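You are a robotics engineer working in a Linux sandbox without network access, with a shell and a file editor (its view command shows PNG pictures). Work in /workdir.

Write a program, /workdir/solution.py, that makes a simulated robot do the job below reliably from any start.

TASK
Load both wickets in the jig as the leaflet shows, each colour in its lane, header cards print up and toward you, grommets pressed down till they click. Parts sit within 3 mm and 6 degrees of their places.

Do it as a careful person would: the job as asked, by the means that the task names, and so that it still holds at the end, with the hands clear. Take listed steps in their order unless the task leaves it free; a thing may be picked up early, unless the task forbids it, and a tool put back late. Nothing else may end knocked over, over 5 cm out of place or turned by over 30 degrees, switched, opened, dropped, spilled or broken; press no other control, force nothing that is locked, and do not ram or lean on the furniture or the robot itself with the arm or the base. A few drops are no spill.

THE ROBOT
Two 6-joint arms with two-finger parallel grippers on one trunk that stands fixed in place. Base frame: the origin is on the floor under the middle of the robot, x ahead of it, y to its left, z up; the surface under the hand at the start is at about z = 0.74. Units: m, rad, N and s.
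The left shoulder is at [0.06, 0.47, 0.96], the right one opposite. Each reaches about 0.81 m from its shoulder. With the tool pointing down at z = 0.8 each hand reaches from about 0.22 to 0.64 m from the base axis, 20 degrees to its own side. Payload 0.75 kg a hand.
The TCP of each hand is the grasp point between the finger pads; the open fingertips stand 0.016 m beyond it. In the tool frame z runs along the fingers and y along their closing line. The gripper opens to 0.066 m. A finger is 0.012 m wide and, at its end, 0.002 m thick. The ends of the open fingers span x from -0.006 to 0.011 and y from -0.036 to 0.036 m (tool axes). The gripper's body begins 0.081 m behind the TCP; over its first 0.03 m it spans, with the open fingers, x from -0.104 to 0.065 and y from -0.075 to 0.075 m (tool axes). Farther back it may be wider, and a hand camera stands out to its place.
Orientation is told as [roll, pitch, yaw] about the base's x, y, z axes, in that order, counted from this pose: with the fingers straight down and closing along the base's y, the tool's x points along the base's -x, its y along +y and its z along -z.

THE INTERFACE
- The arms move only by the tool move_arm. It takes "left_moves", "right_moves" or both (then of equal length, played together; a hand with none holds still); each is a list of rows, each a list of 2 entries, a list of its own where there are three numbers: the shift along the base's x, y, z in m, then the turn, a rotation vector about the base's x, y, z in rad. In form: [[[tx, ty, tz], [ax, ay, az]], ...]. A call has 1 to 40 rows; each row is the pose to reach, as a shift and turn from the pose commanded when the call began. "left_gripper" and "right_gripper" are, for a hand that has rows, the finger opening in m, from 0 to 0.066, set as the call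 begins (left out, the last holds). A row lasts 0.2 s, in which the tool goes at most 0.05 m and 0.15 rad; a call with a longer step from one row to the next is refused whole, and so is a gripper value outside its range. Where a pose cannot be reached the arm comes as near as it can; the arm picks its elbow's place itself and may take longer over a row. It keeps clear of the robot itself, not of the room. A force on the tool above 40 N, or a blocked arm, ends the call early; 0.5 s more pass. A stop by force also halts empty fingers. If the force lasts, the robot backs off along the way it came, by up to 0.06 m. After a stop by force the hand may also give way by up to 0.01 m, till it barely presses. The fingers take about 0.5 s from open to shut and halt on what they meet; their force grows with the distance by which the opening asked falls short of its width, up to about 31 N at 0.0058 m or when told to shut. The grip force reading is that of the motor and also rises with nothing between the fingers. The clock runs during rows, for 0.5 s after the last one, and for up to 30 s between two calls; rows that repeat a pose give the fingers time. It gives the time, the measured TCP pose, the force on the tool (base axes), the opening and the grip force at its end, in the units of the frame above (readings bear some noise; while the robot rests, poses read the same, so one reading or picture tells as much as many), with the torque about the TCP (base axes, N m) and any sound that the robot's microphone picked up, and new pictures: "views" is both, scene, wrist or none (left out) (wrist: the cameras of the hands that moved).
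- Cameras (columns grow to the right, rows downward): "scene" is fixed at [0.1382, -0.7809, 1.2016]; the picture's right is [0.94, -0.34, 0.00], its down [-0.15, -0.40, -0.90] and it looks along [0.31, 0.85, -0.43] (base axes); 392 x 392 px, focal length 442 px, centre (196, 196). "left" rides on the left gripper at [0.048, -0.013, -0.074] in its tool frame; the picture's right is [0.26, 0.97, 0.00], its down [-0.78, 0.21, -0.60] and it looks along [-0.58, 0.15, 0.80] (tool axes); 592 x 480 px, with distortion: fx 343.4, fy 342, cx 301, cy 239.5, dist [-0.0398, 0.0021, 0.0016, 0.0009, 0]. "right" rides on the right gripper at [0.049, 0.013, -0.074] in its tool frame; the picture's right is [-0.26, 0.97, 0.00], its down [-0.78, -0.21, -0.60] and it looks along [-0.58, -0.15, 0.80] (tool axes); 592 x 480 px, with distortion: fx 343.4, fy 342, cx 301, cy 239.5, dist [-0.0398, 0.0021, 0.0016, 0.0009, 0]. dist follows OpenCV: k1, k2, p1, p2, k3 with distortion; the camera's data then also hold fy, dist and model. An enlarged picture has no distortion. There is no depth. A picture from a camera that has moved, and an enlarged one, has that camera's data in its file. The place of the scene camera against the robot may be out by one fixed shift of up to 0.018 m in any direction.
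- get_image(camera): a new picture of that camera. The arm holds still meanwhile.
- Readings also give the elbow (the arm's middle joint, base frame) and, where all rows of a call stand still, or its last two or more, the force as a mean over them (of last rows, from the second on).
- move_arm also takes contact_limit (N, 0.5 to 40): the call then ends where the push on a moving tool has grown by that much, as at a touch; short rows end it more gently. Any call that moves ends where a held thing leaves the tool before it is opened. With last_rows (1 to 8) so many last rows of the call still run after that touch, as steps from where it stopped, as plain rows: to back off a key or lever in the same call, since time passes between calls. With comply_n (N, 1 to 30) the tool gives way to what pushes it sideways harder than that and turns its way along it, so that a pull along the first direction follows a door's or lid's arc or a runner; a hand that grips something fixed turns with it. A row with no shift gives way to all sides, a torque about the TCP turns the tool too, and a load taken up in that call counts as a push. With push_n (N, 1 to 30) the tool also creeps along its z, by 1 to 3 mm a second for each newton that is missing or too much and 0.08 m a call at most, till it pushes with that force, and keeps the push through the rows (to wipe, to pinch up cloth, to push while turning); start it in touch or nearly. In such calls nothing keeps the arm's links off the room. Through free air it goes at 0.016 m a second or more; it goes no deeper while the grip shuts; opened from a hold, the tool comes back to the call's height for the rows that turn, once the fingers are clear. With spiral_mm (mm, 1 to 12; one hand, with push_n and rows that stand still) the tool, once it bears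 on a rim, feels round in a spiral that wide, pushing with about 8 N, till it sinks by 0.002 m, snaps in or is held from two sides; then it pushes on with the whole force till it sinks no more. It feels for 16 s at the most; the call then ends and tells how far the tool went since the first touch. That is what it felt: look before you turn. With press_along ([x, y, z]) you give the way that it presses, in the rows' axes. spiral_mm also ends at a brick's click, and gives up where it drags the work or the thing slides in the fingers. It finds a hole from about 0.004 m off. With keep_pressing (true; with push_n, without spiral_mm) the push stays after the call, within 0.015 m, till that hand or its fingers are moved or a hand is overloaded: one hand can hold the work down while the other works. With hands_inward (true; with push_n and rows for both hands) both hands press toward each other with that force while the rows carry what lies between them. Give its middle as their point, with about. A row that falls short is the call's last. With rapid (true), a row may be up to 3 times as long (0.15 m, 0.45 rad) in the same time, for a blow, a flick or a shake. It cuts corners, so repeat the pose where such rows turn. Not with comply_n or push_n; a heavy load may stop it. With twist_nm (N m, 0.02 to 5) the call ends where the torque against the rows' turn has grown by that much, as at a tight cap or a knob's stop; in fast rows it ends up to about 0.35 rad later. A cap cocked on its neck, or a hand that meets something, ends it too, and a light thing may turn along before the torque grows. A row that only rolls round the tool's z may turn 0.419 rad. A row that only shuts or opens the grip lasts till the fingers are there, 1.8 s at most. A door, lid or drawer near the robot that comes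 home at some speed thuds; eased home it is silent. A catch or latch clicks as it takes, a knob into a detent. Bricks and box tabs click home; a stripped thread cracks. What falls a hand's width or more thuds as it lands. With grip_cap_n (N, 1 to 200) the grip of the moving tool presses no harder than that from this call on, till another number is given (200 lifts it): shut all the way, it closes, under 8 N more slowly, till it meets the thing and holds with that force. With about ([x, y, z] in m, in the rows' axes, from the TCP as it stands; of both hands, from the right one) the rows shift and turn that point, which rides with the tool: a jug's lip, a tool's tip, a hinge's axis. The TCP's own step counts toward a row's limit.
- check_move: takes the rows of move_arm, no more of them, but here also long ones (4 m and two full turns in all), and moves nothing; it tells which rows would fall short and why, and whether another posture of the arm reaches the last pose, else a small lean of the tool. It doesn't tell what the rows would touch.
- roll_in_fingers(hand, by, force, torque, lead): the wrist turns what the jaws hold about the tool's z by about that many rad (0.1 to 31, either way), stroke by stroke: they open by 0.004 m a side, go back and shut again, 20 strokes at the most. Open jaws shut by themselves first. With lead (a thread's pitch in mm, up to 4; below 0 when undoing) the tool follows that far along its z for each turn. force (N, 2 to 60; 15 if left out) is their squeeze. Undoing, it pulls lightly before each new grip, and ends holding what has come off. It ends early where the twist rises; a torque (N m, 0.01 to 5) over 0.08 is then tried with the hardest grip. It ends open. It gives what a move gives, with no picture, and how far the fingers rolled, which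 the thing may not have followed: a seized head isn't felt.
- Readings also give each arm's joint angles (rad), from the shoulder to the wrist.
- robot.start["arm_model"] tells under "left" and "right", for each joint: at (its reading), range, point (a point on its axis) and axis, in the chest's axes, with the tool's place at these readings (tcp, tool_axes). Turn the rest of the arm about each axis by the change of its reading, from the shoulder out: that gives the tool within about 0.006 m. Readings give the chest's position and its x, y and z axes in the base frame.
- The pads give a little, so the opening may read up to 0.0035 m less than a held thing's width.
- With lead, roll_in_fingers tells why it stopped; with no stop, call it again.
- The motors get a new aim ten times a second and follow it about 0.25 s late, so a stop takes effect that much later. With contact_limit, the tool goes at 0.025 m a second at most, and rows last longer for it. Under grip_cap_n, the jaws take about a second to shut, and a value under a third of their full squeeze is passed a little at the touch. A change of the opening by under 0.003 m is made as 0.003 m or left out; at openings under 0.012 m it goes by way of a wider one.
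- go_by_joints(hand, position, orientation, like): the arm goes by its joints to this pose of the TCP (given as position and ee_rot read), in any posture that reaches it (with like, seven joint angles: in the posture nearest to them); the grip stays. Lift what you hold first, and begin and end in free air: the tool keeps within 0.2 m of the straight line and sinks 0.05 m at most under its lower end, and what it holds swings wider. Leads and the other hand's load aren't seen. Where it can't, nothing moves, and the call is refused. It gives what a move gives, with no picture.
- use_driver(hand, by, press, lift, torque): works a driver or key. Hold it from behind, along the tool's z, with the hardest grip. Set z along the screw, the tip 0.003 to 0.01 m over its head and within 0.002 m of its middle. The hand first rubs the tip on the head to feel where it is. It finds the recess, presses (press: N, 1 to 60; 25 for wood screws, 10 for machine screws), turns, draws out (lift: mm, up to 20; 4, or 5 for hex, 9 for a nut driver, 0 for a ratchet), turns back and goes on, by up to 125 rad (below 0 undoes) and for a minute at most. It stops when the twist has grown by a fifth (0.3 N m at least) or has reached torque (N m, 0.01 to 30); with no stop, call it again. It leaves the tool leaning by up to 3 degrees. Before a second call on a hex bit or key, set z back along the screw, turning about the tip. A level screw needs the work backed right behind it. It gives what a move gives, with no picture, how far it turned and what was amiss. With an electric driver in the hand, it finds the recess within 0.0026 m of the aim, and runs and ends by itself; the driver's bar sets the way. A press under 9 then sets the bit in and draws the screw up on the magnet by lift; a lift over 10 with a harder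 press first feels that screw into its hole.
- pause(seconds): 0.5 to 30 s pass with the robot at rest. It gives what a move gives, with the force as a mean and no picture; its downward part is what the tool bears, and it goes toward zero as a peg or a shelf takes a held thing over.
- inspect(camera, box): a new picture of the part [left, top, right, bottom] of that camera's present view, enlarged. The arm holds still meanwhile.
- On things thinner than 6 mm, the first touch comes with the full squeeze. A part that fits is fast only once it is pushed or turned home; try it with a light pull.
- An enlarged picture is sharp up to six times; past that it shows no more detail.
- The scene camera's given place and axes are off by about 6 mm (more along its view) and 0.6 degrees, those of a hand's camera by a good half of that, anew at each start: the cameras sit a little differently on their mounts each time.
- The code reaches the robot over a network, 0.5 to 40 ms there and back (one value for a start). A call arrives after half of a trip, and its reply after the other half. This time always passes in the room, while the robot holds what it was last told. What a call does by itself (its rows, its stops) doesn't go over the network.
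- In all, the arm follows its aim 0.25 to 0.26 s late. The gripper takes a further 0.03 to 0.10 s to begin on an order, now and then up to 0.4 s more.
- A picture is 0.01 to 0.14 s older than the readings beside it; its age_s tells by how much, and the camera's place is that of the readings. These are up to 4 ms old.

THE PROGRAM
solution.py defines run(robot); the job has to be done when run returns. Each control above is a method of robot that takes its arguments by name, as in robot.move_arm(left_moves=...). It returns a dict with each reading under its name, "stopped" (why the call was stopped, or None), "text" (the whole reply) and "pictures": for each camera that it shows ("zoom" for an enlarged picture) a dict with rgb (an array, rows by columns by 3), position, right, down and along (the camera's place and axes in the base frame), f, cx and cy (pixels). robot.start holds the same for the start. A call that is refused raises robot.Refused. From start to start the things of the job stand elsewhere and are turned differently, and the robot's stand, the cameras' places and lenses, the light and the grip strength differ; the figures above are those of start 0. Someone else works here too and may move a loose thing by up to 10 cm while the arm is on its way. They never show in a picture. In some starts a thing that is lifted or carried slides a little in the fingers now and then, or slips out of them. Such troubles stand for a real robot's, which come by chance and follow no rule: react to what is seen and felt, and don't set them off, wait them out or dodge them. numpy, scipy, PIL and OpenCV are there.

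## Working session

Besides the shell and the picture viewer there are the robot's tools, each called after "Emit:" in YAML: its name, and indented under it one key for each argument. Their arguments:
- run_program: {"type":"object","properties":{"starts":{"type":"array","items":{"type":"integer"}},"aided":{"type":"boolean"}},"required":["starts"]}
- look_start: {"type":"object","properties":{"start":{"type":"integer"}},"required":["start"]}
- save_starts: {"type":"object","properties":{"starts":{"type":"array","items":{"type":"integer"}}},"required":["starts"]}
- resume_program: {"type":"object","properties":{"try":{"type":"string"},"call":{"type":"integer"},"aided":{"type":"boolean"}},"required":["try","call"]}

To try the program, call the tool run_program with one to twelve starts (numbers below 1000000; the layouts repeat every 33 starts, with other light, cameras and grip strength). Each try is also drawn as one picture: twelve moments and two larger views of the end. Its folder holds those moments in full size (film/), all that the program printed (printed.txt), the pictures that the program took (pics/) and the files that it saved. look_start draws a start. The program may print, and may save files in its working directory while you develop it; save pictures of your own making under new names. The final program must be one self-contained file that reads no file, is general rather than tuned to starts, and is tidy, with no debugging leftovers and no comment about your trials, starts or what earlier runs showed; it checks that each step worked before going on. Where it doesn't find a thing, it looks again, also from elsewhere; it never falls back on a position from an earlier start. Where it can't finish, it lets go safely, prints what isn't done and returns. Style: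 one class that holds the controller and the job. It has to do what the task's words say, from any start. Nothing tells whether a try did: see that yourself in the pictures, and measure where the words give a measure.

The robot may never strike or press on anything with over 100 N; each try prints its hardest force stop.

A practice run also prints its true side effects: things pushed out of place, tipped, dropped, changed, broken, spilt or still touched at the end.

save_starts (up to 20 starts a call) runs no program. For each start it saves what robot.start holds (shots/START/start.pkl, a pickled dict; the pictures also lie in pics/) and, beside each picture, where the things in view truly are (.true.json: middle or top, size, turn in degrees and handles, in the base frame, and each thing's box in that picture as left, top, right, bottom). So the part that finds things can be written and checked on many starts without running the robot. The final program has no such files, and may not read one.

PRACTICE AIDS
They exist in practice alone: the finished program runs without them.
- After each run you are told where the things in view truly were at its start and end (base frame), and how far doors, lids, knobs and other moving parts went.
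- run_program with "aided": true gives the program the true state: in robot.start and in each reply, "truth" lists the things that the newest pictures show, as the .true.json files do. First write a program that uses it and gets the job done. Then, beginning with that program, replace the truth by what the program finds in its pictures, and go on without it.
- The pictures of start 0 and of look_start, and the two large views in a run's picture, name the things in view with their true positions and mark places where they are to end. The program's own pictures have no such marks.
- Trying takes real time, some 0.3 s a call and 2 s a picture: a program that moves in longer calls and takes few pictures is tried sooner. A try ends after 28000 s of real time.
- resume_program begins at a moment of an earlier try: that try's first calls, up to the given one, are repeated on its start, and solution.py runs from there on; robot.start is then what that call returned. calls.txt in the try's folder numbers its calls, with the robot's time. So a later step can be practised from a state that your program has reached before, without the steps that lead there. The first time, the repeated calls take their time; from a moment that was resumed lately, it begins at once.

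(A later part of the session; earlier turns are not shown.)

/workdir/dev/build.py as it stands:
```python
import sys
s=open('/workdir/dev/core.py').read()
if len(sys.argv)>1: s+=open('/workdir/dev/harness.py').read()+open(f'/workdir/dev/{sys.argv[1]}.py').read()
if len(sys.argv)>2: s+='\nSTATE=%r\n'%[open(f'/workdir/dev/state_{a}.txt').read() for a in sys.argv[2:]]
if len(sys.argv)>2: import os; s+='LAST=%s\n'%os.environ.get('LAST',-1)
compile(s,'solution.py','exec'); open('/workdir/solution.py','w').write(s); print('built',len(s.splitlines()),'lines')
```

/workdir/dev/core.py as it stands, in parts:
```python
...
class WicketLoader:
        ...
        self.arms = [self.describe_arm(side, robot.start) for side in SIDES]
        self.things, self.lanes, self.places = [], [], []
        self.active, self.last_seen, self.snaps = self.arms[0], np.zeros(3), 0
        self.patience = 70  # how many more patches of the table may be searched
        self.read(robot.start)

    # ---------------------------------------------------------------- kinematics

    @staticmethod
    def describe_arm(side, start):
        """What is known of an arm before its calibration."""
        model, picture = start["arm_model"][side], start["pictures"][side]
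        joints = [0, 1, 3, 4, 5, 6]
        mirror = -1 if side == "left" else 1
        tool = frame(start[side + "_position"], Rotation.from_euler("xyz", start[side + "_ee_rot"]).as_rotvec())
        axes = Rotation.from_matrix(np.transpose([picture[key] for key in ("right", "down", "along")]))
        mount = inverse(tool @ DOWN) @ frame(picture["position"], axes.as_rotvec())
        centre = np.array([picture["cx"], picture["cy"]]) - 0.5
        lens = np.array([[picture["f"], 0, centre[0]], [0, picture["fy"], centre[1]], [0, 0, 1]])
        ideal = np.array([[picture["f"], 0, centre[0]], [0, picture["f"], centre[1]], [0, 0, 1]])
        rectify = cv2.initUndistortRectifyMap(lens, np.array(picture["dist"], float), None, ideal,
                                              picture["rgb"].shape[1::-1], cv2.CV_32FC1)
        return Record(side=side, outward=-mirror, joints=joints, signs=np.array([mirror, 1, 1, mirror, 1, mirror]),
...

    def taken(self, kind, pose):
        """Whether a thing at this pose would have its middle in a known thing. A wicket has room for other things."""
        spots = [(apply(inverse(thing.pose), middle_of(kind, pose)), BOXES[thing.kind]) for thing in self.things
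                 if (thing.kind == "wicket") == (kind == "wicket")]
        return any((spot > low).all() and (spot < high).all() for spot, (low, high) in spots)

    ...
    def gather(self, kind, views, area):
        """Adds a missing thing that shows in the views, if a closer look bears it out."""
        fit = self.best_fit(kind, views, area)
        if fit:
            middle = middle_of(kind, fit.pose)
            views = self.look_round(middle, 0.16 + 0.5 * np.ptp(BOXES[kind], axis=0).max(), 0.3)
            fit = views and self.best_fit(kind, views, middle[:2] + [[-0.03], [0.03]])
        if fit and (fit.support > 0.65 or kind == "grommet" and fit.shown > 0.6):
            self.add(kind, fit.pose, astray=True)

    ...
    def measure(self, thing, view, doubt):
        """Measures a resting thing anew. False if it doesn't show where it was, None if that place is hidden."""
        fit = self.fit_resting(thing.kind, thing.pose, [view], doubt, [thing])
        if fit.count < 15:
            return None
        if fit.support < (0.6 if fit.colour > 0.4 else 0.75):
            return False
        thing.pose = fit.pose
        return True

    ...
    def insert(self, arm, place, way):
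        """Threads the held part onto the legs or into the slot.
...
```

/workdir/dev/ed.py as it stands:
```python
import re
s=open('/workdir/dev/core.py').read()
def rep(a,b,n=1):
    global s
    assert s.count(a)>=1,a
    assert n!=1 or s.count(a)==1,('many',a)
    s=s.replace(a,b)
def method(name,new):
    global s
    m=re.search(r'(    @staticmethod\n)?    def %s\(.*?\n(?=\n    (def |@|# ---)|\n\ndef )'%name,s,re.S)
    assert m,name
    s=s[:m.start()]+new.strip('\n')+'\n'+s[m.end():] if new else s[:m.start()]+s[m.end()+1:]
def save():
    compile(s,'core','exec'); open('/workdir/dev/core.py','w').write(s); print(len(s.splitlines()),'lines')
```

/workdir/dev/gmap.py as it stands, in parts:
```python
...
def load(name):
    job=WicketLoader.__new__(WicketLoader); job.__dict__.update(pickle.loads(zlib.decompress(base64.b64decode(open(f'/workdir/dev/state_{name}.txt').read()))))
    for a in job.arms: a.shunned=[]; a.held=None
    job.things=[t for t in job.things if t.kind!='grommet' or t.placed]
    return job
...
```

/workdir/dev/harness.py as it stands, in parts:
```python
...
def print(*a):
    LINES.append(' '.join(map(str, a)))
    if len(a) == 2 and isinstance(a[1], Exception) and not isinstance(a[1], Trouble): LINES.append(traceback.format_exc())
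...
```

```bash
cd /workdir && cat > /tmp/q.py <<'E'
import pickle,sys,numpy as np
for run,a,b in (('057_start70',858,880),('057_start93',870,885),('057_start93',1085,1100)):
    D=pickle.load(open('/workdir/runs/'+run+'/log.pkl','rb'))
    for i,f in enumerate(D['fits']):
        if a<=f['views'][-1][0]<=b and len(f['views'])==1: print(run,i,f['views'][-1][0],f['kind'],round(f['support'],2),(f['pose'][:3,3]*1e3).round(),round(f['pose'][2,2],2))
E
python /tmp/q.py; sed -n 1,200p runs/057_start70/dev.txt | grep -A14 "Trouble: the grommet isn't" | cut -c1-120
```

```text
057_start70 233 860 grommet 0.0 [  31. -137.   -0.] 0.99
057_start70 240 879 grommet 0.89 [  36. -214.   -1.] 1.0
057_start70 241 880 grommet 0.86 [  36. -214.   -1.] 1.0
057_start93 243 875 grommet 0.4 [117. -74.   5.] -0.09
057_start93 367 1087 grommet 0.5 [122. -75.   7.] -0.09
Trouble: the grommet isn't where it was
  [870] best_fit grommet 4s #234 0.24 0.94 0.61 -> 0.94
  [876] best_fit grommet 3s #237 0.00 0.83 0.45 -> 0.83
  [876] FOUND grommet [  35. -214.    6.] y-40 t2 true[-0. -0.  0.] y146 t0
[876] PICK grom r c0.5 y90 l5 at(0,0,7)
  [903] thread x11 (-0.9 -0.4 -6.1)
  [930] seated [0.4 0.4 0. ] s0.79 true[-0. -0.  1.] y163 t1 snap
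Done: both wickets are loaded.
```

```bash
cd /workdir && cat > /tmp/ed2.py <<'E'
import sys; sys.path.insert(0,'/workdir/dev')
from ed import *
rep('''        if fit.support < (0.6 if fit.colour > 0.4 else 0.75):
            return False
''','''        if fit.support < (0.4 if self.is_plainly_grommet(thing.kind, fit) else 0.6 if fit.colour > 0.4 else 0.75):
            return False
''')
rep('''        if fit and (fit.support > 0.65 or kind == "grommet" and fit.shown > 0.6):
''','''        if fit and (fit.support > 0.65 or self.is_plainly_grommet(kind, fit)):
''')
rep('''    def taken(self, kind, pose):
''','''    @staticmethod
    def is_plainly_grommet(kind, fit):
        """Whether its colour vouches for a grommet, whose edges are faint when it lies on its side."""
        return kind == "grommet" and fit.shown > 0.6

    def taken(self, kind, pose):
''')
save()
E
python /tmp/ed2.py && awk 'length>120' dev/core.py; python dev/build.py e2 && python -m py_compile solution.py && echo ok
```

```text
1898 lines
built 2055 lines
ok
```

Emit:
run_program:
  starts: [112,113,114,115,116,117,118,119,120,121,122,123]
  aided: true

```text
start 112: the program ran to its end; ended at 1523 s after 1034 calls; force stops 0; side effects: none; picture: runs/058_start112/film.png
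truly, at the start (base frame, m): wire wicket middle [0.515, 0.308, 0.786], turned -118.0 degrees; backing card middle [0.342, 0.484, 0.756], turned -93.0 degrees; blue bag wad middle [0.329, 0.304, 0.747], turned -92.0 degrees; blue bag wad middle [0.341, 0.4, 0.747], turned -91.0 degrees; header card middle [0.494, 0.475, 0.756], turned -93.0 degrees; wire wicket middle [0.557, 0.067, 0.786], turned -71.0 degrees; backing card middle [0.348, -0.195, 0.756], turned -90.0 degrees; pink bag wad middle [0.38, -0.017, 0.747], turned 84.0 degrees; pink bag wad middle [0.368, -0.112, 0.747], turned -93.0 degrees; header card middle [0.5, -0.195, 0.756], turned -90.0 degrees; rubber grommet middle [0.344, 0.557, 0.746], turned 165.0 degrees; rubber grommet middle [0.349, -0.27, 0.746], turned 139.0 degrees; rubber grommet middle [0.489, -0.083, 0.746], turned 141.0 degrees; card rest middle [0.395, -0.195, 0.747], turned -90.0 degrees; wire holder middle [0.557, 0.067, 0.753], turned -71.0 degrees; wire holder middle [0.515, 0.308, 0.753], turned -118.0 degrees
truly, at the end (base frame, m): wire wicket middle [0.48, 0.202, 0.786], turned -90.0 degrees; backing card middle [0.402, 0.202, 0.768], turned -90.0 degrees; blue bag wad middle [0.403, 0.202, 0.777], turned -90.0 degrees; blue bag wad middle [0.403, 0.202, 0.791], turned -90.0 degrees; header card middle [0.475, 0.202, 0.8], turned -90.0 degrees; wire wicket middle [0.48, 0.098, 0.786], turned -90.0 degrees; backing card middle [0.402, 0.098, 0.768], turned -90.0 degrees; pink bag wad middle [0.402, 0.098, 0.777], turned -90.0 degrees; pink bag wad middle [0.402, 0.098, 0.791], turned -90.0 degrees; header card middle [0.474, 0.098, 0.8], turned -90.0 degrees; rubber grommet middle [0.48, 0.186, 0.808], turned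 -84.0 degrees; rubber grommet middle [0.48, 0.218, 0.808], turned 84.0 degrees; rubber grommet middle [0.48, 0.082, 0.808], turned 120.0 degrees; rubber grommet middle [0.48, 0.114, 0.808], turned 171.0 degrees; card rest middle [0.389, 0.482, 0.747], turned -93.0 degrees; wire holder middle [0.512, 0.31, 0.753], turned -118.0 degrees
real 933 s ['Trouble: the left arm was stopped: stopped in row 10 (left hand): the ', 'Done: both wickets are loaded.']

start 113: the program ran to its end; ended at 1430 s after 983 calls; force stops 0; side effects: none; picture: runs/058_start113/film.png
truly, at the start (base frame, m): wire wicket middle [0.579, 0.366, 0.786], turned -99.0 degrees; backing card middle [0.405, 0.481, 0.756], turned -99.0 degrees; blue bag wad middle [0.403, 0.306, 0.747], turned -91.0 degrees; blue bag wad middle [0.38, 0.386, 0.747], turned -85.0 degrees; header card middle [0.556, 0.458, 0.756], turned -99.0 degrees; wire wicket middle [0.56, 0.009, 0.786], turned -96.0 degrees; backing card middle [0.452, -0.184, 0.756], turned -86.0 degrees; pink bag wad middle [0.415, -0.012, 0.747], turned -97.0 degrees; pink bag wad middle [0.414, -0.098, 0.747], turned -89.0 degrees; header card middle [0.604, -0.174, 0.756], turned -86.0 degrees; rubber grommet middle [0.525, 0.312, 0.746], turned 92.0 degrees; rubber grommet middle [0.538, 0.581, 0.746], turned -11.0 degrees; rubber grommet middle [0.289, -0.128, 0.746], turned 59.0 degrees; rubber grommet middle [0.619, 0.05, 0.746], turned 1.0 degrees; card rest middle [0.499, -0.181, 0.747], turned -86.0 degrees; wire holder middle [0.579, 0.366, 0.753], turned -99.0 degrees
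truly, at the end (base frame, m): wire wicket middle [0.53, 0.202, 0.786], turned -90.0 degrees; backing card middle [0.452, 0.203, 0.768], turned -90.0 degrees; blue bag wad middle [0.453, 0.202, 0.777], turned -90.0 degrees; blue bag wad middle [0.452, 0.202, 0.791], turned -90.0 degrees; header card middle [0.524, 0.202, 0.8], turned -90.0 degrees; wire wicket middle [0.53, 0.098, 0.786], turned -90.0 degrees; backing card middle [0.453, 0.098, 0.768], turned -90.0 degrees; pink bag wad middle [0.453, 0.098, 0.777], turned -90.0 degrees; pink bag wad middle [0.452, 0.098, 0.791], turned -90.0 degrees; header card middle [0.524, 0.098, 0.8], turned -90.0 degrees; rubber grommet middle [0.53, 0.114, 0.808], turned 78.0 degrees; rubber grommet middle [0.53, 0.186, 0.808], turned -80.0 degrees; rubber grommet middle [0.53, 0.082, 0.808], turned 84.0 degrees; card rest middle [0.452, 0.474, 0.747], turned -99.0 degrees; wire holder middle [0.576, 0.367, 0.753], turned -99.0 degrees
real 887 s ['Done: both wickets are loaded.']

start 114: the program ran to its end; ended at 1255 s after 862 calls; force stops 0; side effects: none; picture: runs/058_start114/film.png
truly, at the start (base frame, m): wire wicket middle [0.54, 0.186, 0.786], turned -61.0 degrees; backing card middle [0.344, 0.397, 0.756], turned -99.0 degrees; blue bag wad middle [0.344, 0.152, 0.747], turned -106.0 degrees; blue bag wad middle [0.351, 0.263, 0.747], turned -84.0 degrees; header card middle [0.494, 0.373, 0.756], turned -99.0 degrees; wire wicket middle [0.507, -0.226, 0.786], turned -78.0 degrees; backing card middle [0.48, -0.351, 0.756], turned -97.0 degrees; pink bag wad middle [0.313, -0.164, 0.747], turned -96.0 degrees; pink bag wad middle [0.365, -0.261, 0.747], turned -88.0 degrees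; header card middle [0.631, -0.369, 0.756], turned -97.0 degrees; rubber grommet middle [0.547, 0.114, 0.746], turned -31.0 degrees; rubber grommet middle [0.703, 0.316, 0.746], turned 68.0 degrees; rubber grommet middle [0.621, -0.096, 0.746], turned -30.0 degrees; rubber grommet middle [0.576, -0.18, 0.746], turned -38.0 degrees; wire holder middle [0.507, -0.226, 0.753], turned -78.0 degrees; wire holder middle [0.54, 0.186, 0.753], turned -61.0 degrees
truly, at the end (base frame, m): wire wicket middle [0.48, 0.052, 0.786], turned -90.0 degrees; backing card middle [0.402, 0.052, 0.768], turned -90.0 degrees; blue bag wad middle [0.402, 0.052, 0.777], turned -90.0 degrees; blue bag wad middle [0.403, 0.053, 0.791], turned -90.0 degrees; header card middle [0.474, 0.053, 0.8], turned -90.0 degrees; backing card middle [0.402, -0.052, 0.768], turned -90.0 degrees; pink bag wad middle [0.403, -0.052, 0.777], turned -90.0 degrees; pink bag wad middle [0.403, -0.052, 0.791], turned -90.0 degrees; header card middle [0.475, -0.052, 0.8], turned -90.0 degrees; rubber grommet middle [0.48, 0.036, 0.808], turned -75.0 degrees; rubber grommet middle [0.48, 0.068, 0.808], turned 30.0 degrees; rubber grommet middle [0.48, -0.067, 0.808], turned -25.0 degrees; card rest middle [0.39, 0.39, 0.747], turned -99.0 degrees; card rest middle [0.526, -0.357, 0.747], turned -97.0 degrees
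real 819 s ['Done: both wickets are loaded.']

start 115: the program ran to its end; ended at 1366 s after 918 calls; force stops 0; side effects: none; picture: runs/058_start115/film.png
truly, at the start (base frame, m): wire wicket middle [0.484, 0.156, 0.786], turned -61.0 degrees; backing card middle [0.524, 0.347, 0.756], turned -92.0 degrees; blue bag wad middle [0.371, 0.202, 0.747], turned -12.0 degrees; blue bag wad middle [0.549, 0.459, 0.747], turned 102.0 degrees; header card middle [0.676, 0.342, 0.756], turned -92.0 degrees; wire wicket middle [0.634, -0.117, 0.786], turned -115.0 degrees; backing card middle [0.386, -0.351, 0.756], turned -88.0 degrees; pink bag wad middle [0.35, -0.169, 0.747], turned -99.0 degrees; pink bag wad middle [0.399, -0.268, 0.747], turned -92.0 degrees; header card middle [0.538, -0.346, 0.756], turned -88.0 degrees; rubber grommet middle [0.626, -0.022, 0.746], turned 160.0 degrees; rubber grommet middle [0.645, 0.118, 0.746], turned -171.0 degrees; rubber grommet middle [0.6, -0.295, 0.746], turned -13.0 degrees; rubber grommet middle [0.431, -0.435, 0.746], turned -143.0 degrees; wire holder middle [0.484, 0.156, 0.753], turned -61.0 degrees; card rest middle [0.433, -0.349, 0.747], turned -88.0 degrees
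truly, at the end (base frame, m): wire wicket middle [0.53, 0.052, 0.786], turned -90.0 degrees; blue bag wad middle [0.452, 0.052, 0.777], turned -90.0 degrees; blue bag wad middle [0.452, 0.052, 0.791], turned -90.0 degrees; header card middle [0.524, 0.052, 0.8], turned -90.0 degrees; backing card middle [0.453, -0.053, 0.768], turned -90.0 degrees; pink bag wad middle [0.453, -0.052, 0.777], turned -90.0 degrees; pink bag wad middle [0.453, -0.052, 0.791], turned -90.0 degrees; header card middle [0.525, -0.052, 0.8], turned -90.0 degrees; rubber grommet middle [0.53, 0.068, 0.809], turned -77.0 degrees; rubber grommet middle [0.53, 0.036, 0.809], turned 143.0 degrees; rubber grommet middle [0.53, -0.036, 0.808], turned 16.0 degrees; card rest middle [0.433, -0.349, 0.747], turned -88.0 degrees; folded teal t-shirt middle [0.397, 0.86, 0.771], turned -89.0 degrees; folded teal t-shirt middle [0.4, 0.864, 0.75], turned -91.0 degrees; card rest middle [0.571, 0.346, 0.747], turned -92.0 degrees
real 849 s ['Done: both wickets are loaded.']

start 116: the program ran to its end; ended at 1416 s after 997 calls; force stops 0; side effects: none; picture: runs/058_start116/film.png
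truly, at the start (base frame, m): wire wicket middle [0.536, 0.25, 0.786], turned -83.0 degrees; backing card middle [0.403, 0.479, 0.756], turned -96.0 degrees; blue bag wad middle [0.343, 0.281, 0.747], turned -93.0 degrees; blue bag wad middle [0.295, 0.368, 0.747], turned -94.0 degrees; header card middle [0.554, 0.462, 0.756], turned -96.0 degrees; wire wicket middle [0.561, -0.023, 0.786], turned -122.0 degrees; backing card middle [0.354, -0.244, 0.756], turned -87.0 degrees; pink bag wad middle [0.369, -0.062, 0.747], turned -90.0 degrees; pink bag wad middle [0.31, -0.142, 0.747], turned -94.0 degrees; header card middle [0.506, -0.235, 0.756], turned -87.0 degrees; rubber grommet middle [0.237, 0.129, 0.746], turned -127.0 degrees; rubber grommet middle [0.571, 0.361, 0.746], turned -152.0 degrees; rubber grommet middle [0.318, -0.361, 0.746], turned -103.0 degrees; rubber grommet middle [0.631, -0.098, 0.746], turned -146.0 degrees; card rest middle [0.401, -0.241, 0.747], turned -87.0 degrees; wire holder middle [0.561, -0.023, 0.753], turned -122.0 degrees
truly, at the end (base frame, m): wire wicket middle [0.48, 0.152, 0.786], turned -90.0 degrees; backing card middle [0.403, 0.152, 0.768], turned -90.0 degrees; blue bag wad middle [0.403, 0.152, 0.777], turned -90.0 degrees; blue bag wad middle [0.402, 0.152, 0.791], turned -90.0 degrees; header card middle [0.474, 0.152, 0.8], turned -90.0 degrees; wire wicket middle [0.48, 0.048, 0.786], turned -90.0 degrees; backing card middle [0.403, 0.047, 0.768], turned -90.0 degrees; pink bag wad middle [0.403, 0.048, 0.777], turned -90.0 degrees; pink bag wad middle [0.403, 0.048, 0.791], turned -90.0 degrees; header card middle [0.475, 0.048, 0.8], turned -90.0 degrees; rubber grommet middle [0.48, 0.136, 0.808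], turned -7.0 degrees; rubber grommet middle [0.48, 0.032, 0.808], turned 130.0 degrees; rubber grommet middle [0.48, 0.064, 0.808], turned -117.0 degrees; card rest middle [0.45, 0.474, 0.747], turned -96.0 degrees; card rest middle [0.401, -0.241, 0.747], turned -87.0 degrees
real 897 s ['Done: both wickets are loaded.']

start 117: the program ran to its end; ended at 1426 s after 970 calls; force stops 0; side effects: none; picture: runs/058_start117/film.png
truly, at the start (base frame, m): wire wicket middle [0.589, 0.222, 0.786], turned -108.0 degrees; backing card middle [0.365, 0.446, 0.756], turned -91.0 degrees; blue bag wad middle [0.296, 0.274, 0.747], turned -92.0 degrees; blue bag wad middle [0.44, 0.351, 0.747], turned 89.0 degrees; header card middle [0.517, 0.445, 0.756], turned -91.0 degrees; wire wicket middle [0.552, -0.109, 0.786], turned -104.0 degrees; backing card middle [0.472, -0.27, 0.756], turned -85.0 degrees; pink bag wad middle [0.372, -0.063, 0.747], turned 101.0 degrees; pink bag wad middle [0.337, -0.169, 0.747], turned -87.0 degrees; header card middle [0.623, -0.257, 0.756], turned -85.0 degrees; rubber grommet middle [0.379, 0.506, 0.746], turned -157.0 degrees; rubber grommet middle [0.3, 0.549, 0.746], turned 88.0 degrees; rubber grommet middle [0.498, -0.197, 0.746], turned -26.0 degrees; rubber grommet middle [0.233, -0.288, 0.746], turned 5.0 degrees; wire holder middle [0.552, -0.109, 0.753], turned -104.0 degrees
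truly, at the end (base frame, m): wire wicket middle [0.48, 0.152, 0.786], turned -90.0 degrees; backing card middle [0.403, 0.152, 0.768], turned -90.0 degrees; blue bag wad middle [0.403, 0.152, 0.777], turned -90.0 degrees; blue bag wad middle [0.402, 0.152, 0.791], turned -90.0 degrees; header card middle [0.474, 0.152, 0.8], turned -90.0 degrees; wire wicket middle [0.48, 0.048, 0.786], turned -90.0 degrees; backing card middle [0.403, 0.048, 0.768], turned -90.0 degrees; pink bag wad middle [0.403, 0.048, 0.791], turned -90.0 degrees; pink bag wad middle [0.403, 0.048, 0.777], turned -90.0 degrees; header card middle [0.475, 0.048, 0.8], turned -90.0 degrees; rubber grommet middle [0.48, 0.136, 0.808], turned 160.0 degrees; rubber grommet middle [0.48, 0.168, 0.808], turned 133.0 degrees; rubber grommet middle [0.48, 0.064, 0.808], turned -44.0 degrees; rubber grommet middle [0.48, 0.032, 0.808], turned -150.0 degrees; card rest middle [0.412, 0.446, 0.747], turned -91.0 degrees; card rest middle [0.518, -0.266, 0.747], turned -85.0 degrees
real 886 s ['Done: both wickets are loaded.']

start 118: the program ran to its end; ended at 1412 s after 969 calls; force stops 0; side effects: none; picture: runs/058_start118/film.png
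truly, at the start (base frame, m): wire wicket middle [0.484, 0.151, 0.786], turned -110.0 degrees; backing card middle [0.314, 0.282, 0.756], turned -89.0 degrees; blue bag wad middle [0.337, 0.119, 0.747], turned 95.0 degrees; blue bag wad middle [0.338, 0.203, 0.747], turned -91.0 degrees; header card middle [0.466, 0.285, 0.756], turned -89.0 degrees; wire wicket middle [0.548, -0.257, 0.786], turned -93.0 degrees; backing card middle [0.408, -0.386, 0.756], turned -93.0 degrees; pink bag wad middle [0.36, -0.184, 0.747], turned -88.0 degrees; pink bag wad middle [0.32, -0.289, 0.747], turned -98.0 degrees; header card middle [0.56, -0.393, 0.756], turned -93.0 degrees; rubber grommet middle [0.324, 0.346, 0.746], turned -85.0 degrees; rubber grommet middle [0.519, 0.304, 0.746], turned -109.0 degrees; rubber grommet middle [0.426, -0.464, 0.746], turned 112.0 degrees; rubber grommet middle [0.593, -0.015, 0.746], turned 170.0 degrees; card rest middle [0.455, -0.388, 0.747], turned -93.0 degrees; wire holder middle [0.484, 0.151, 0.753], turned -110.0 degrees
truly, at the end (base frame, m): wire wicket middle [0.48, 0.002, 0.786], turned -90.0 degrees; backing card middle [0.402, 0.002, 0.768], turned -90.0 degrees; blue bag wad middle [0.403, 0.002, 0.791], turned -90.0 degrees; blue bag wad middle [0.403, 0.002, 0.777], turned -90.0 degrees; header card middle [0.474, 0.002, 0.8], turned -90.0 degrees; backing card middle [0.403, -0.103, 0.768], turned -90.0 degrees; pink bag wad middle [0.403, -0.101, 0.791], turned -90.0 degrees; pink bag wad middle [0.403, -0.102, 0.777], turned -90.0 degrees; header card middle [0.474, -0.102, 0.8], turned -90.0 degrees; rubber grommet middle [0.48, 0.018, 0.808], turned 65.0 degrees; rubber grommet middle [0.48, -0.014,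 0.808], turned 179.0 degrees; card rest middle [0.455, -0.388, 0.747], turned -93.0 degrees; card rest middle [0.361, 0.283, 0.747], turned -89.0 degrees
real 863 s ['Done: both wickets are loaded.']

start 119: the program ran to its end; ended at 1353 s after 926 calls; force stops 0; side effects: none; picture: runs/058_start119/film.png
truly, at the start (base frame, m): wire wicket middle [0.562, 0.149, 0.786], turned -82.0 degrees; backing card middle [0.355, 0.308, 0.756], turned -96.0 degrees; blue bag wad middle [0.34, 0.11, 0.747], turned -93.0 degrees; blue bag wad middle [0.409, 0.212, 0.747], turned -86.0 degrees; header card middle [0.506, 0.293, 0.756], turned -96.0 degrees; wire wicket middle [0.502, -0.217, 0.786], turned -99.0 degrees; backing card middle [0.341, -0.409, 0.756], turned -101.0 degrees; pink bag wad middle [0.317, -0.223, 0.747], turned -88.0 degrees; pink bag wad middle [0.359, -0.309, 0.747], turned -83.0 degrees; header card middle [0.49, -0.439, 0.756], turned -101.0 degrees; rubber grommet middle [0.564, 0.046, 0.746], turned -78.0 degrees; rubber grommet middle [0.57, 0.009, 0.746], turned 111.0 degrees; wire holder middle [0.562, 0.149, 0.753], turned -82.0 degrees; card rest middle [0.387, -0.418, 0.747], turned -101.0 degrees; wire holder middle [0.502, -0.217, 0.753], turned -99.0 degrees; card rest middle [0.402, 0.303, 0.747], turned -96.0 degrees
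truly, at the end (base frame, m): wire wicket middle [0.48, 0.002, 0.786], turned -90.0 degrees; blue bag wad middle [0.403, 0.002, 0.777], turned -90.0 degrees; blue bag wad middle [0.403, 0.001, 0.791], turned -90.0 degrees; header card middle [0.475, 0.002, 0.8], turned -90.0 degrees; backing card middle [0.402, -0.103, 0.768], turned -90.0 degrees; pink bag wad middle [0.402, -0.102, 0.777], turned -90.0 degrees; pink bag wad middle [0.402, -0.102, 0.791], turned -90.0 degrees; header card middle [0.474, -0.102, 0.8], turned -90.0 degrees; rubber grommet middle [0.48, -0.014, 0.808], turned 61.0 degrees; rubber grommet middle [0.48, 0.018, 0.808], turned 145.0 degrees; card rest middle [0.387, -0.418, 0.747], turned -101.0 degrees; card rest middle [0.402, 0.304, 0.747], turned -96.0 degrees
real 854 s ['Done: both wickets are loaded.']

start 120: the program ran to its end; ended at 1871 s after 1354 calls; force stops 0; side effects: none; picture: runs/058_start120/film.png
truly, at the start (base frame, m): wire wicket middle [0.555, 0.306, 0.786], turned -106.0 degrees; backing card middle [0.354, 0.54, 0.756], turned -99.0 degrees; blue bag wad middle [0.393, 0.301, 0.747], turned -101.0 degrees; blue bag wad middle [0.346, 0.411, 0.747], turned -96.0 degrees; header card middle [0.504, 0.517, 0.756], turned -99.0 degrees; wire wicket middle [0.574, -0.059, 0.786], turned -88.0 degrees; backing card middle [0.481, -0.206, 0.756], turned -83.0 degrees; pink bag wad middle [0.403, 0.014, 0.747], turned -96.0 degrees; pink bag wad middle [0.425, -0.089, 0.747], turned -104.0 degrees; header card middle [0.632, -0.188, 0.756], turned -83.0 degrees; rubber grommet middle [0.572, 0.386, 0.746], turned -24.0 degrees; rubber grommet middle [0.609, 0.411, 0.746], turned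 -35.0 degrees; rubber grommet middle [0.431, -0.291, 0.746], turned 151.0 degrees; wire holder middle [0.574, -0.059, 0.753], turned -88.0 degrees; wire holder middle [0.555, 0.306, 0.753], turned -106.0 degrees; card rest middle [0.528, -0.201, 0.747], turned -83.0 degrees
truly, at the end (base frame, m): wire wicket middle [0.53, 0.202, 0.786], turned -90.0 degrees; backing card middle [0.452, 0.201, 0.768], turned -90.0 degrees; blue bag wad middle [0.453, 0.202, 0.777], turned -90.0 degrees; blue bag wad middle [0.452, 0.201, 0.791], turned -89.0 degrees; header card middle [0.524, 0.202, 0.8], turned -89.0 degrees; wire wicket middle [0.53, 0.098, 0.786], turned 90.0 degrees; backing card middle [0.453, 0.098, 0.768], turned -90.0 degrees; pink bag wad middle [0.452, 0.098, 0.791], turned -90.0 degrees; pink bag wad middle [0.453, 0.098, 0.777], turned -90.0 degrees; header card middle [0.525, 0.098, 0.8], turned -90.0 degrees; rubber grommet middle [0.53, 0.186, 0.808], turned -66.0 degrees; rubber grommet middle [0.53, 0.218, 0.808], turned -65.0 degrees; rubber grommet middle [0.53, 0.114, 0.808], turned -179.0 degrees; rubber grommet middle [0.53, 0.082, 0.808], turned -115.0 degrees; card rest middle [0.4, 0.533, 0.747], turned -99.0 degrees; wire holder middle [0.554, 0.306, 0.753], turned -106.0 degrees
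real 1091 s ["Trouble: the wicket doesn't go in", 'Done: both wickets are loaded.']

start 121: the program ran to its end; ended at 1491 s after 963 calls; force stops 0; side effects: none; picture: runs/058_start121/film.png
truly, at the start (base frame, m): wire wicket middle [0.572, 0.256, 0.786], turned -78.0 degrees; backing card middle [0.396, 0.458, 0.756], turned -92.0 degrees; blue bag wad middle [0.408, 0.236, 0.747], turned -94.0 degrees; blue bag wad middle [0.385, 0.35, 0.747], turned 75.0 degrees; header card middle [0.548, 0.454, 0.756], turned -92.0 degrees; wire wicket middle [0.623, -0.086, 0.786], turned -66.0 degrees; backing card middle [0.398, -0.245, 0.756], turned -90.0 degrees; pink bag wad middle [0.4, -0.058, 0.747], turned -82.0 degrees; pink bag wad middle [0.431, -0.161, 0.747], turned -86.0 degrees; header card middle [0.55, -0.245, 0.756], turned -90.0 degrees; rubber grommet middle [0.538, 0.323, 0.746], turned -91.0 degrees; rubber grommet middle [0.463, 0.516, 0.746], turned 27.0 degrees; rubber grommet middle [0.642, -0.328, 0.746], turned 176.0 degrees; rubber grommet middle [0.594, -0.024, 0.746], turned -20.0 degrees; card rest middle [0.445, -0.245, 0.747], turned -90.0 degrees; wire holder middle [0.623, -0.086, 0.753], turned -66.0 degrees
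truly, at the end (base frame, m): backing card middle [0.452, 0.153, 0.768], turned -90.0 degrees; blue bag wad middle [0.452, 0.152, 0.791], turned -90.0 degrees; blue bag wad middle [0.453, 0.153, 0.777], turned -90.0 degrees; header card middle [0.524, 0.152, 0.8], turned -90.0 degrees; wire wicket middle [0.53, 0.048, 0.786], turned -90.0 degrees; backing card middle [0.452, 0.048, 0.768], turned -90.0 degrees; pink bag wad middle [0.453, 0.047, 0.777], turned -90.0 degrees; pink bag wad middle [0.453, 0.048, 0.791], turned -90.0 degrees; header card middle [0.525, 0.048, 0.8], turned -90.0 degrees; rubber grommet middle [0.53, 0.032, 0.808], turned -129.0 degrees; rubber grommet middle [0.53, 0.064, 0.808], turned 102.0 degrees; card rest middle [0.443, 0.457, 0.747], turned -92.0 degrees; card rest middle [0.445, -0.245, 0.747], turned -90.0 degrees
real 945 s ['Trouble: the right arm was stopped: stopped in row 7 (right hand): the', "Trouble: the grommet isn't where it was", 'Done: both wickets are loaded.']

start 122: the program ran to its end; ended at 1416 s after 970 calls; force stops 0; side effects: none; picture: runs/058_start122/film.png
truly, at the start (base frame, m): wire wicket middle [0.523, 0.208, 0.786], turned -76.0 degrees; backing card middle [0.398, 0.395, 0.756], turned -90.0 degrees; blue bag wad middle [0.355, 0.192, 0.747], turned -99.0 degrees; blue bag wad middle [0.369, 0.309, 0.747], turned -88.0 degrees; header card middle [0.55, 0.395, 0.756], turned -90.0 degrees; wire wicket middle [0.562, -0.152, 0.786], turned -75.0 degrees; backing card middle [0.374, -0.294, 0.756], turned -86.0 degrees; pink bag wad middle [0.385, -0.086, 0.747], turned -93.0 degrees; pink bag wad middle [0.389, -0.195, 0.747], turned -77.0 degrees; header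 card middle [0.526, -0.283, 0.756], turned -86.0 degrees; rubber grommet middle [0.587, 0.311, 0.746], turned -2.0 degrees; rubber grommet middle [0.537, 0.472, 0.746], turned 162.0 degrees; rubber grommet middle [0.587, -0.086, 0.746], turned -97.0 degrees; rubber grommet middle [0.597, -0.226, 0.746], turned -4.0 degrees; wire holder middle [0.523, 0.208, 0.753], turned -76.0 degrees; card rest middle [0.421, -0.291, 0.747], turned -86.0 degrees
truly, at the end (base frame, m): backing card middle [0.453, 0.102, 0.768], turned -90.0 degrees; blue bag wad middle [0.453, 0.102, 0.791], turned -90.0 degrees; blue bag wad middle [0.453, 0.102, 0.777], turned -90.0 degrees; header card middle [0.525, 0.102, 0.8], turned -90.0 degrees; wire wicket middle [0.53, -0.002, 0.786], turned -90.0 degrees; backing card middle [0.453, -0.001, 0.768], turned -90.0 degrees; pink bag wad middle [0.454, -0.002, 0.791], turned -90.0 degrees; pink bag wad middle [0.453, -0.002, 0.777], turned -90.0 degrees; header card middle [0.526, -0.002, 0.8], turned -90.0 degrees; rubber grommet middle [0.53, 0.014, 0.808], turned -45.0 degrees; rubber grommet middle [0.53, 0.118, 0.808], turned 99.0 degrees; rubber grommet middle [0.53, -0.018, 0.808], turned 10.0 degrees; card rest middle [0.445, 0.395, 0.747], turned -90.0 degrees; card rest middle [0.421, -0.291, 0.747], turned -86.0 degrees
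real 918 s ["Trouble: the blue isn't where it was", 'Done: both wickets are loaded.']

start 123: the program ran to its end; ended at 1423 s after 958 calls; force stops 0; side effects: none; picture: runs/058_start123/film.png
truly, at the start (base frame, m): wire wicket middle [0.538, 0.314, 0.786], turned -117.0 degrees; backing card middle [0.313, 0.467, 0.756], turned -85.0 degrees; blue bag wad middle [0.339, 0.274, 0.747], turned -86.0 degrees; blue bag wad middle [0.346, 0.365, 0.747], turned -84.0 degrees; header card middle [0.465, 0.48, 0.756], turned -85.0 degrees; wire wicket middle [0.448, -0.053, 0.786], turned -92.0 degrees; backing card middle [0.379, -0.28, 0.756], turned -87.0 degrees; pink bag wad middle [0.297, -0.045, 0.747], turned -91.0 degrees; pink bag wad middle [0.347, -0.144, 0.747], turned -88.0 degrees; header card middle [0.53, -0.272, 0.756], turned -87.0 degrees; rubber grommet middle [0.553, 0.12, 0.746], turned 146.0 degrees; rubber grommet middle [0.61, 0.456, 0.746], turned -101.0 degrees; rubber grommet middle [0.578, -0.209, 0.746], turned 174.0 degrees; rubber grommet middle [0.47, -0.123, 0.746], turned -151.0 degrees; wire holder middle [0.448, -0.053, 0.753], turned -92.0 degrees; card rest middle [0.426, -0.278, 0.747], turned -87.0 degrees
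truly, at the end (base frame, m): wire wicket middle [0.48, 0.152, 0.786], turned -90.0 degrees; backing card middle [0.403, 0.152, 0.768], turned -90.0 degrees; blue bag wad middle [0.403, 0.152, 0.777], turned -90.0 degrees; blue bag wad middle [0.403, 0.152, 0.791], turned -90.0 degrees; header card middle [0.474, 0.152, 0.8], turned -90.0 degrees; wire wicket middle [0.48, 0.048, 0.786], turned -90.0 degrees; backing card middle [0.402, 0.048, 0.768], turned -90.0 degrees; pink bag wad middle [0.403, 0.048, 0.777], turned -90.0 degrees; pink bag wad middle [0.402, 0.048, 0.791], turned -90.0 degrees; header card middle [0.474, 0.048, 0.8], turned -90.0 degrees; rubber grommet middle [0.48, 0.136, 0.808], turned 157.0 degrees; rubber grommet middle [0.48, 0.168, 0.808], turned -134.0 degrees; rubber grommet middle [0.48, 0.032, 0.808], turned -159.0 degrees; rubber grommet middle [0.48, 0.064, 0.808], turned -96.0 degrees; card rest middle [0.36, 0.471, 0.747], turned -85.0 degrees; card rest middle [0.425, -0.278, 0.747], turned -87.0 degrees
real 880 s ['Trouble: the left arm was stopped: stopped in row 8 (left hand): the h', 'Done: both wickets are loaded.']
```

```bash
cd /workdir && python dev/judge.py 058 | cut -c1-200; grep -v "^  \[.*\] #" runs/058_start120/dev.txt | head -60 | cut -c1-130
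```

```text
058_start112 calls 1035 worst 1.0 [] picks 20 threads 14 snaps 4 troubles 1 []
058_start113 calls 984 worst 1.4 [] picks 18 threads 14 snaps 4 troubles 0 []
058_start114 calls 863 worst 1.4 [] picks 14 threads 15 snaps 4 troubles 0 []
058_start115 calls 919 worst 1.0 [] picks 15 threads 14 snaps 4 troubles 0 []
058_start116 calls 998 worst 1.0 [] picks 15 threads 17 snaps 4 troubles 0 []
058_start117 calls 971 worst 1.0 [] picks 16 threads 16 snaps 4 troubles 0 []
058_start118 calls 970 worst 1.0 [] picks 15 threads 15 snaps 4 troubles 0 []
058_start119 calls 927 worst 1.4 [] picks 16 threads 14 snaps 4 troubles 0 []
058_start120 calls 1355 worst 1.4 [] picks 18 threads 24 snaps 4 troubles 1 []
058_start121 calls 964 worst 1.4 [] picks 18 threads 14 snaps 4 troubles 2 []
058_start122 calls 971 worst 1.0 [] picks 16 threads 16 snaps 4 troubles 1 []
058_start123 calls 959 worst 1.0 [] picks 17 threads 14 snaps 4 troubles 1 []
[76] PICK wick l c0.4 y-0 l10 at(0,0,68)
  [113] thread x19 (0.4 0.5 -6.1)
  [130] seated [ 0.5 -0.  -0.3] s0.95 true[-1.  0.  0.] y0 t0 
[130] PICK wick r c7.8 y45 l40 at(1,-15,68)
  [163] thread x12 (0.9 2.0 3.9)
  [195] thread x26 (1.7 -0.2 -0.8)
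  [228] thread x27 (0.9 0.9 -0.6)
  [268] thread x33 (0.2 0.7 -0.9)
  [302] thread x28 (-0.2 1.5 -1.0)
  [330] thread x22 (0.7 1.2 -0.6)
  [359] thread x23 (-0.1 1.6 -0.8)
  [401] thread x35 (0.2 -0.3 -1.2)
  [437] thread x29 (1.0 -0.1 -0.6)
  [476] thread x33 (2.5 0.4 -0.5)
Trouble: the wicket doesn't go in
  [480] put_down (-241.7 -315.6 0.1|-1.0 0.8 106.6)
[502] PICK wick l c2.5 y180 l30 at(-1,0,50)
  [541] thread x21 (0.4 0.5 -6.2)
  [552] seated [-0.2  0.1 -0.1] s0.94 true[ 0. -0.  0.] y180 t0 
[552] PICK back l c0.6 y-0 l-5 at(-77,0,-2)
  [583] thread x10 (-1.5 1.8 -6.8)
  [600] seated [-0.7 -0.7 -0.8] s0.92 true[-0. -0.  1.] y0 t0 
[600] PICK back r c4.9 y-0 l-0 at(-77,0,-2) VIA(-232,-320,0,-74)
  [617] put_down (-232.0 -319.7 0.0|0.0 0.0 -73.9)
[632] PICK back l c1.4 y-0 l15 at(-77,0,-1)
  [664] thread x12 (-0.4 -0.1 -7.7)
  [679] seated [-0.8  0.4 -1.1] s1.00 true[-0.  1.  1.] y0 t0 
[679] PICK blue l c0.4 y-0 l-0 at(-77,0,4)
  [718] thread x21 (0.1 1.0 -6.1)
  [738] seated [ 0.2  0.6 -0.2] s0.82 true[-0.  0.  0.] y0 t0 
[738] PICK pink l c3.6 y-0 l30 at(-107,0,6)
  [780] thread x19 (-0.9 1.9 -7.5)
  [792] seated [-1.3 -0.1 -0.6] s0.85 true[0. 0. 1.] y0 t0 
[792] PICK blue l c0.6 y-0 l-10 at(-77,0,5)
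  [825] thread x15 (-0.8 1.1 -6.4)
  [838] seated [-0.4 -0.8 -0.1] s0.88 true[-1. -0.  0.] y0 t0 
[838] SHOVE [-10. -20.   0.]
  [852] shove [-133.1 -147.2   16.3] [5.6, 8.1, 8.2]
  [853] shove [-136.5 -153.3   16.2] [5.1, 8.9, 8.8]
  [859] shoved (-6.6 -14.8 -1.2|0.4 0.1 0.8)
[859] PICK pink l c1.0 y-0 l15 at(-77,0,5)
  [901] thread x20 (-0.9 2.1 -6.1)
  [911] seated [-0.2  0.  -0.5] s0.90 true[-1. -0.  0.] y0 t0 
[911] PICK head l c0.5 y-0 l5 at(-1,0,-2)
  [915] PRINT 0.093 1.00
  [944] thread x15 (-2.2 0.5 -6.9)
  [960] seated [ 0.2 -2.  -0.1] s0.82 true[-0. -0.  0.] y0 t0 
[960] PICK head r c5.5 y-0 l25 at(-1,0,0) VIA(-220,-198,0,-26)
  [966] PRINT 0.127 1.00
  [975] put_down (-220.1 -197.6 0.0|0.0 0.0 -25.8)
[985] PICK head l c1.4 y-0 l15 at(-1,0,-1)
  [990] PRINT 0.100 1.00
  [1022] thread x16 (-1.4 -0.3 -6.5)
  [1038] seated [-0.7  0.8 -0.3] s0.89 true[-0. -1.  0.] y0 t0 
[1038] PICK grom l c0.6 y-0 l10 at(0,0,7)
  [1074] thread x20 (-0.6 1.1 -6.9)
  [1099] seated [0.1 0.1 0.9] s0.85 true[-0. -0. -1.] y24 t0 snap
[1099] PICK grom l c0.6 y-15 l5 at(0,0,7)
  [1131] thread x14 (-2.5 0.6 -9.0)
  [1155] seated [ 0.  -0.   0.5] s0.90 true[-0.  0. -0.] y24 t0 snap
```

```bash
cd /workdir && python dev/build.py && cmp solution.py dev/core.py && cp solution.py dev/final_v2.py && python -m pyflakes solution.py 2>/dev/null; grep -n -i "open(\|pickle\|truth\|debug\|trial\|print(" solution.py; tail -3 solution.py
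```

```text
built 1898 lines
1417:    def shows_print(view, header):
1436:        if thing.kind == "header" and not thing.blank and not self.shows_print(view, thing):
1787:                print("Trouble:", trouble)
1876:        print("Not done: " + "; ".join(faults) if faults else "Done: both wickets are loaded.")
1888:            print("Giving up:", trouble)

def run(robot):
    WicketLoader(robot).run()
```

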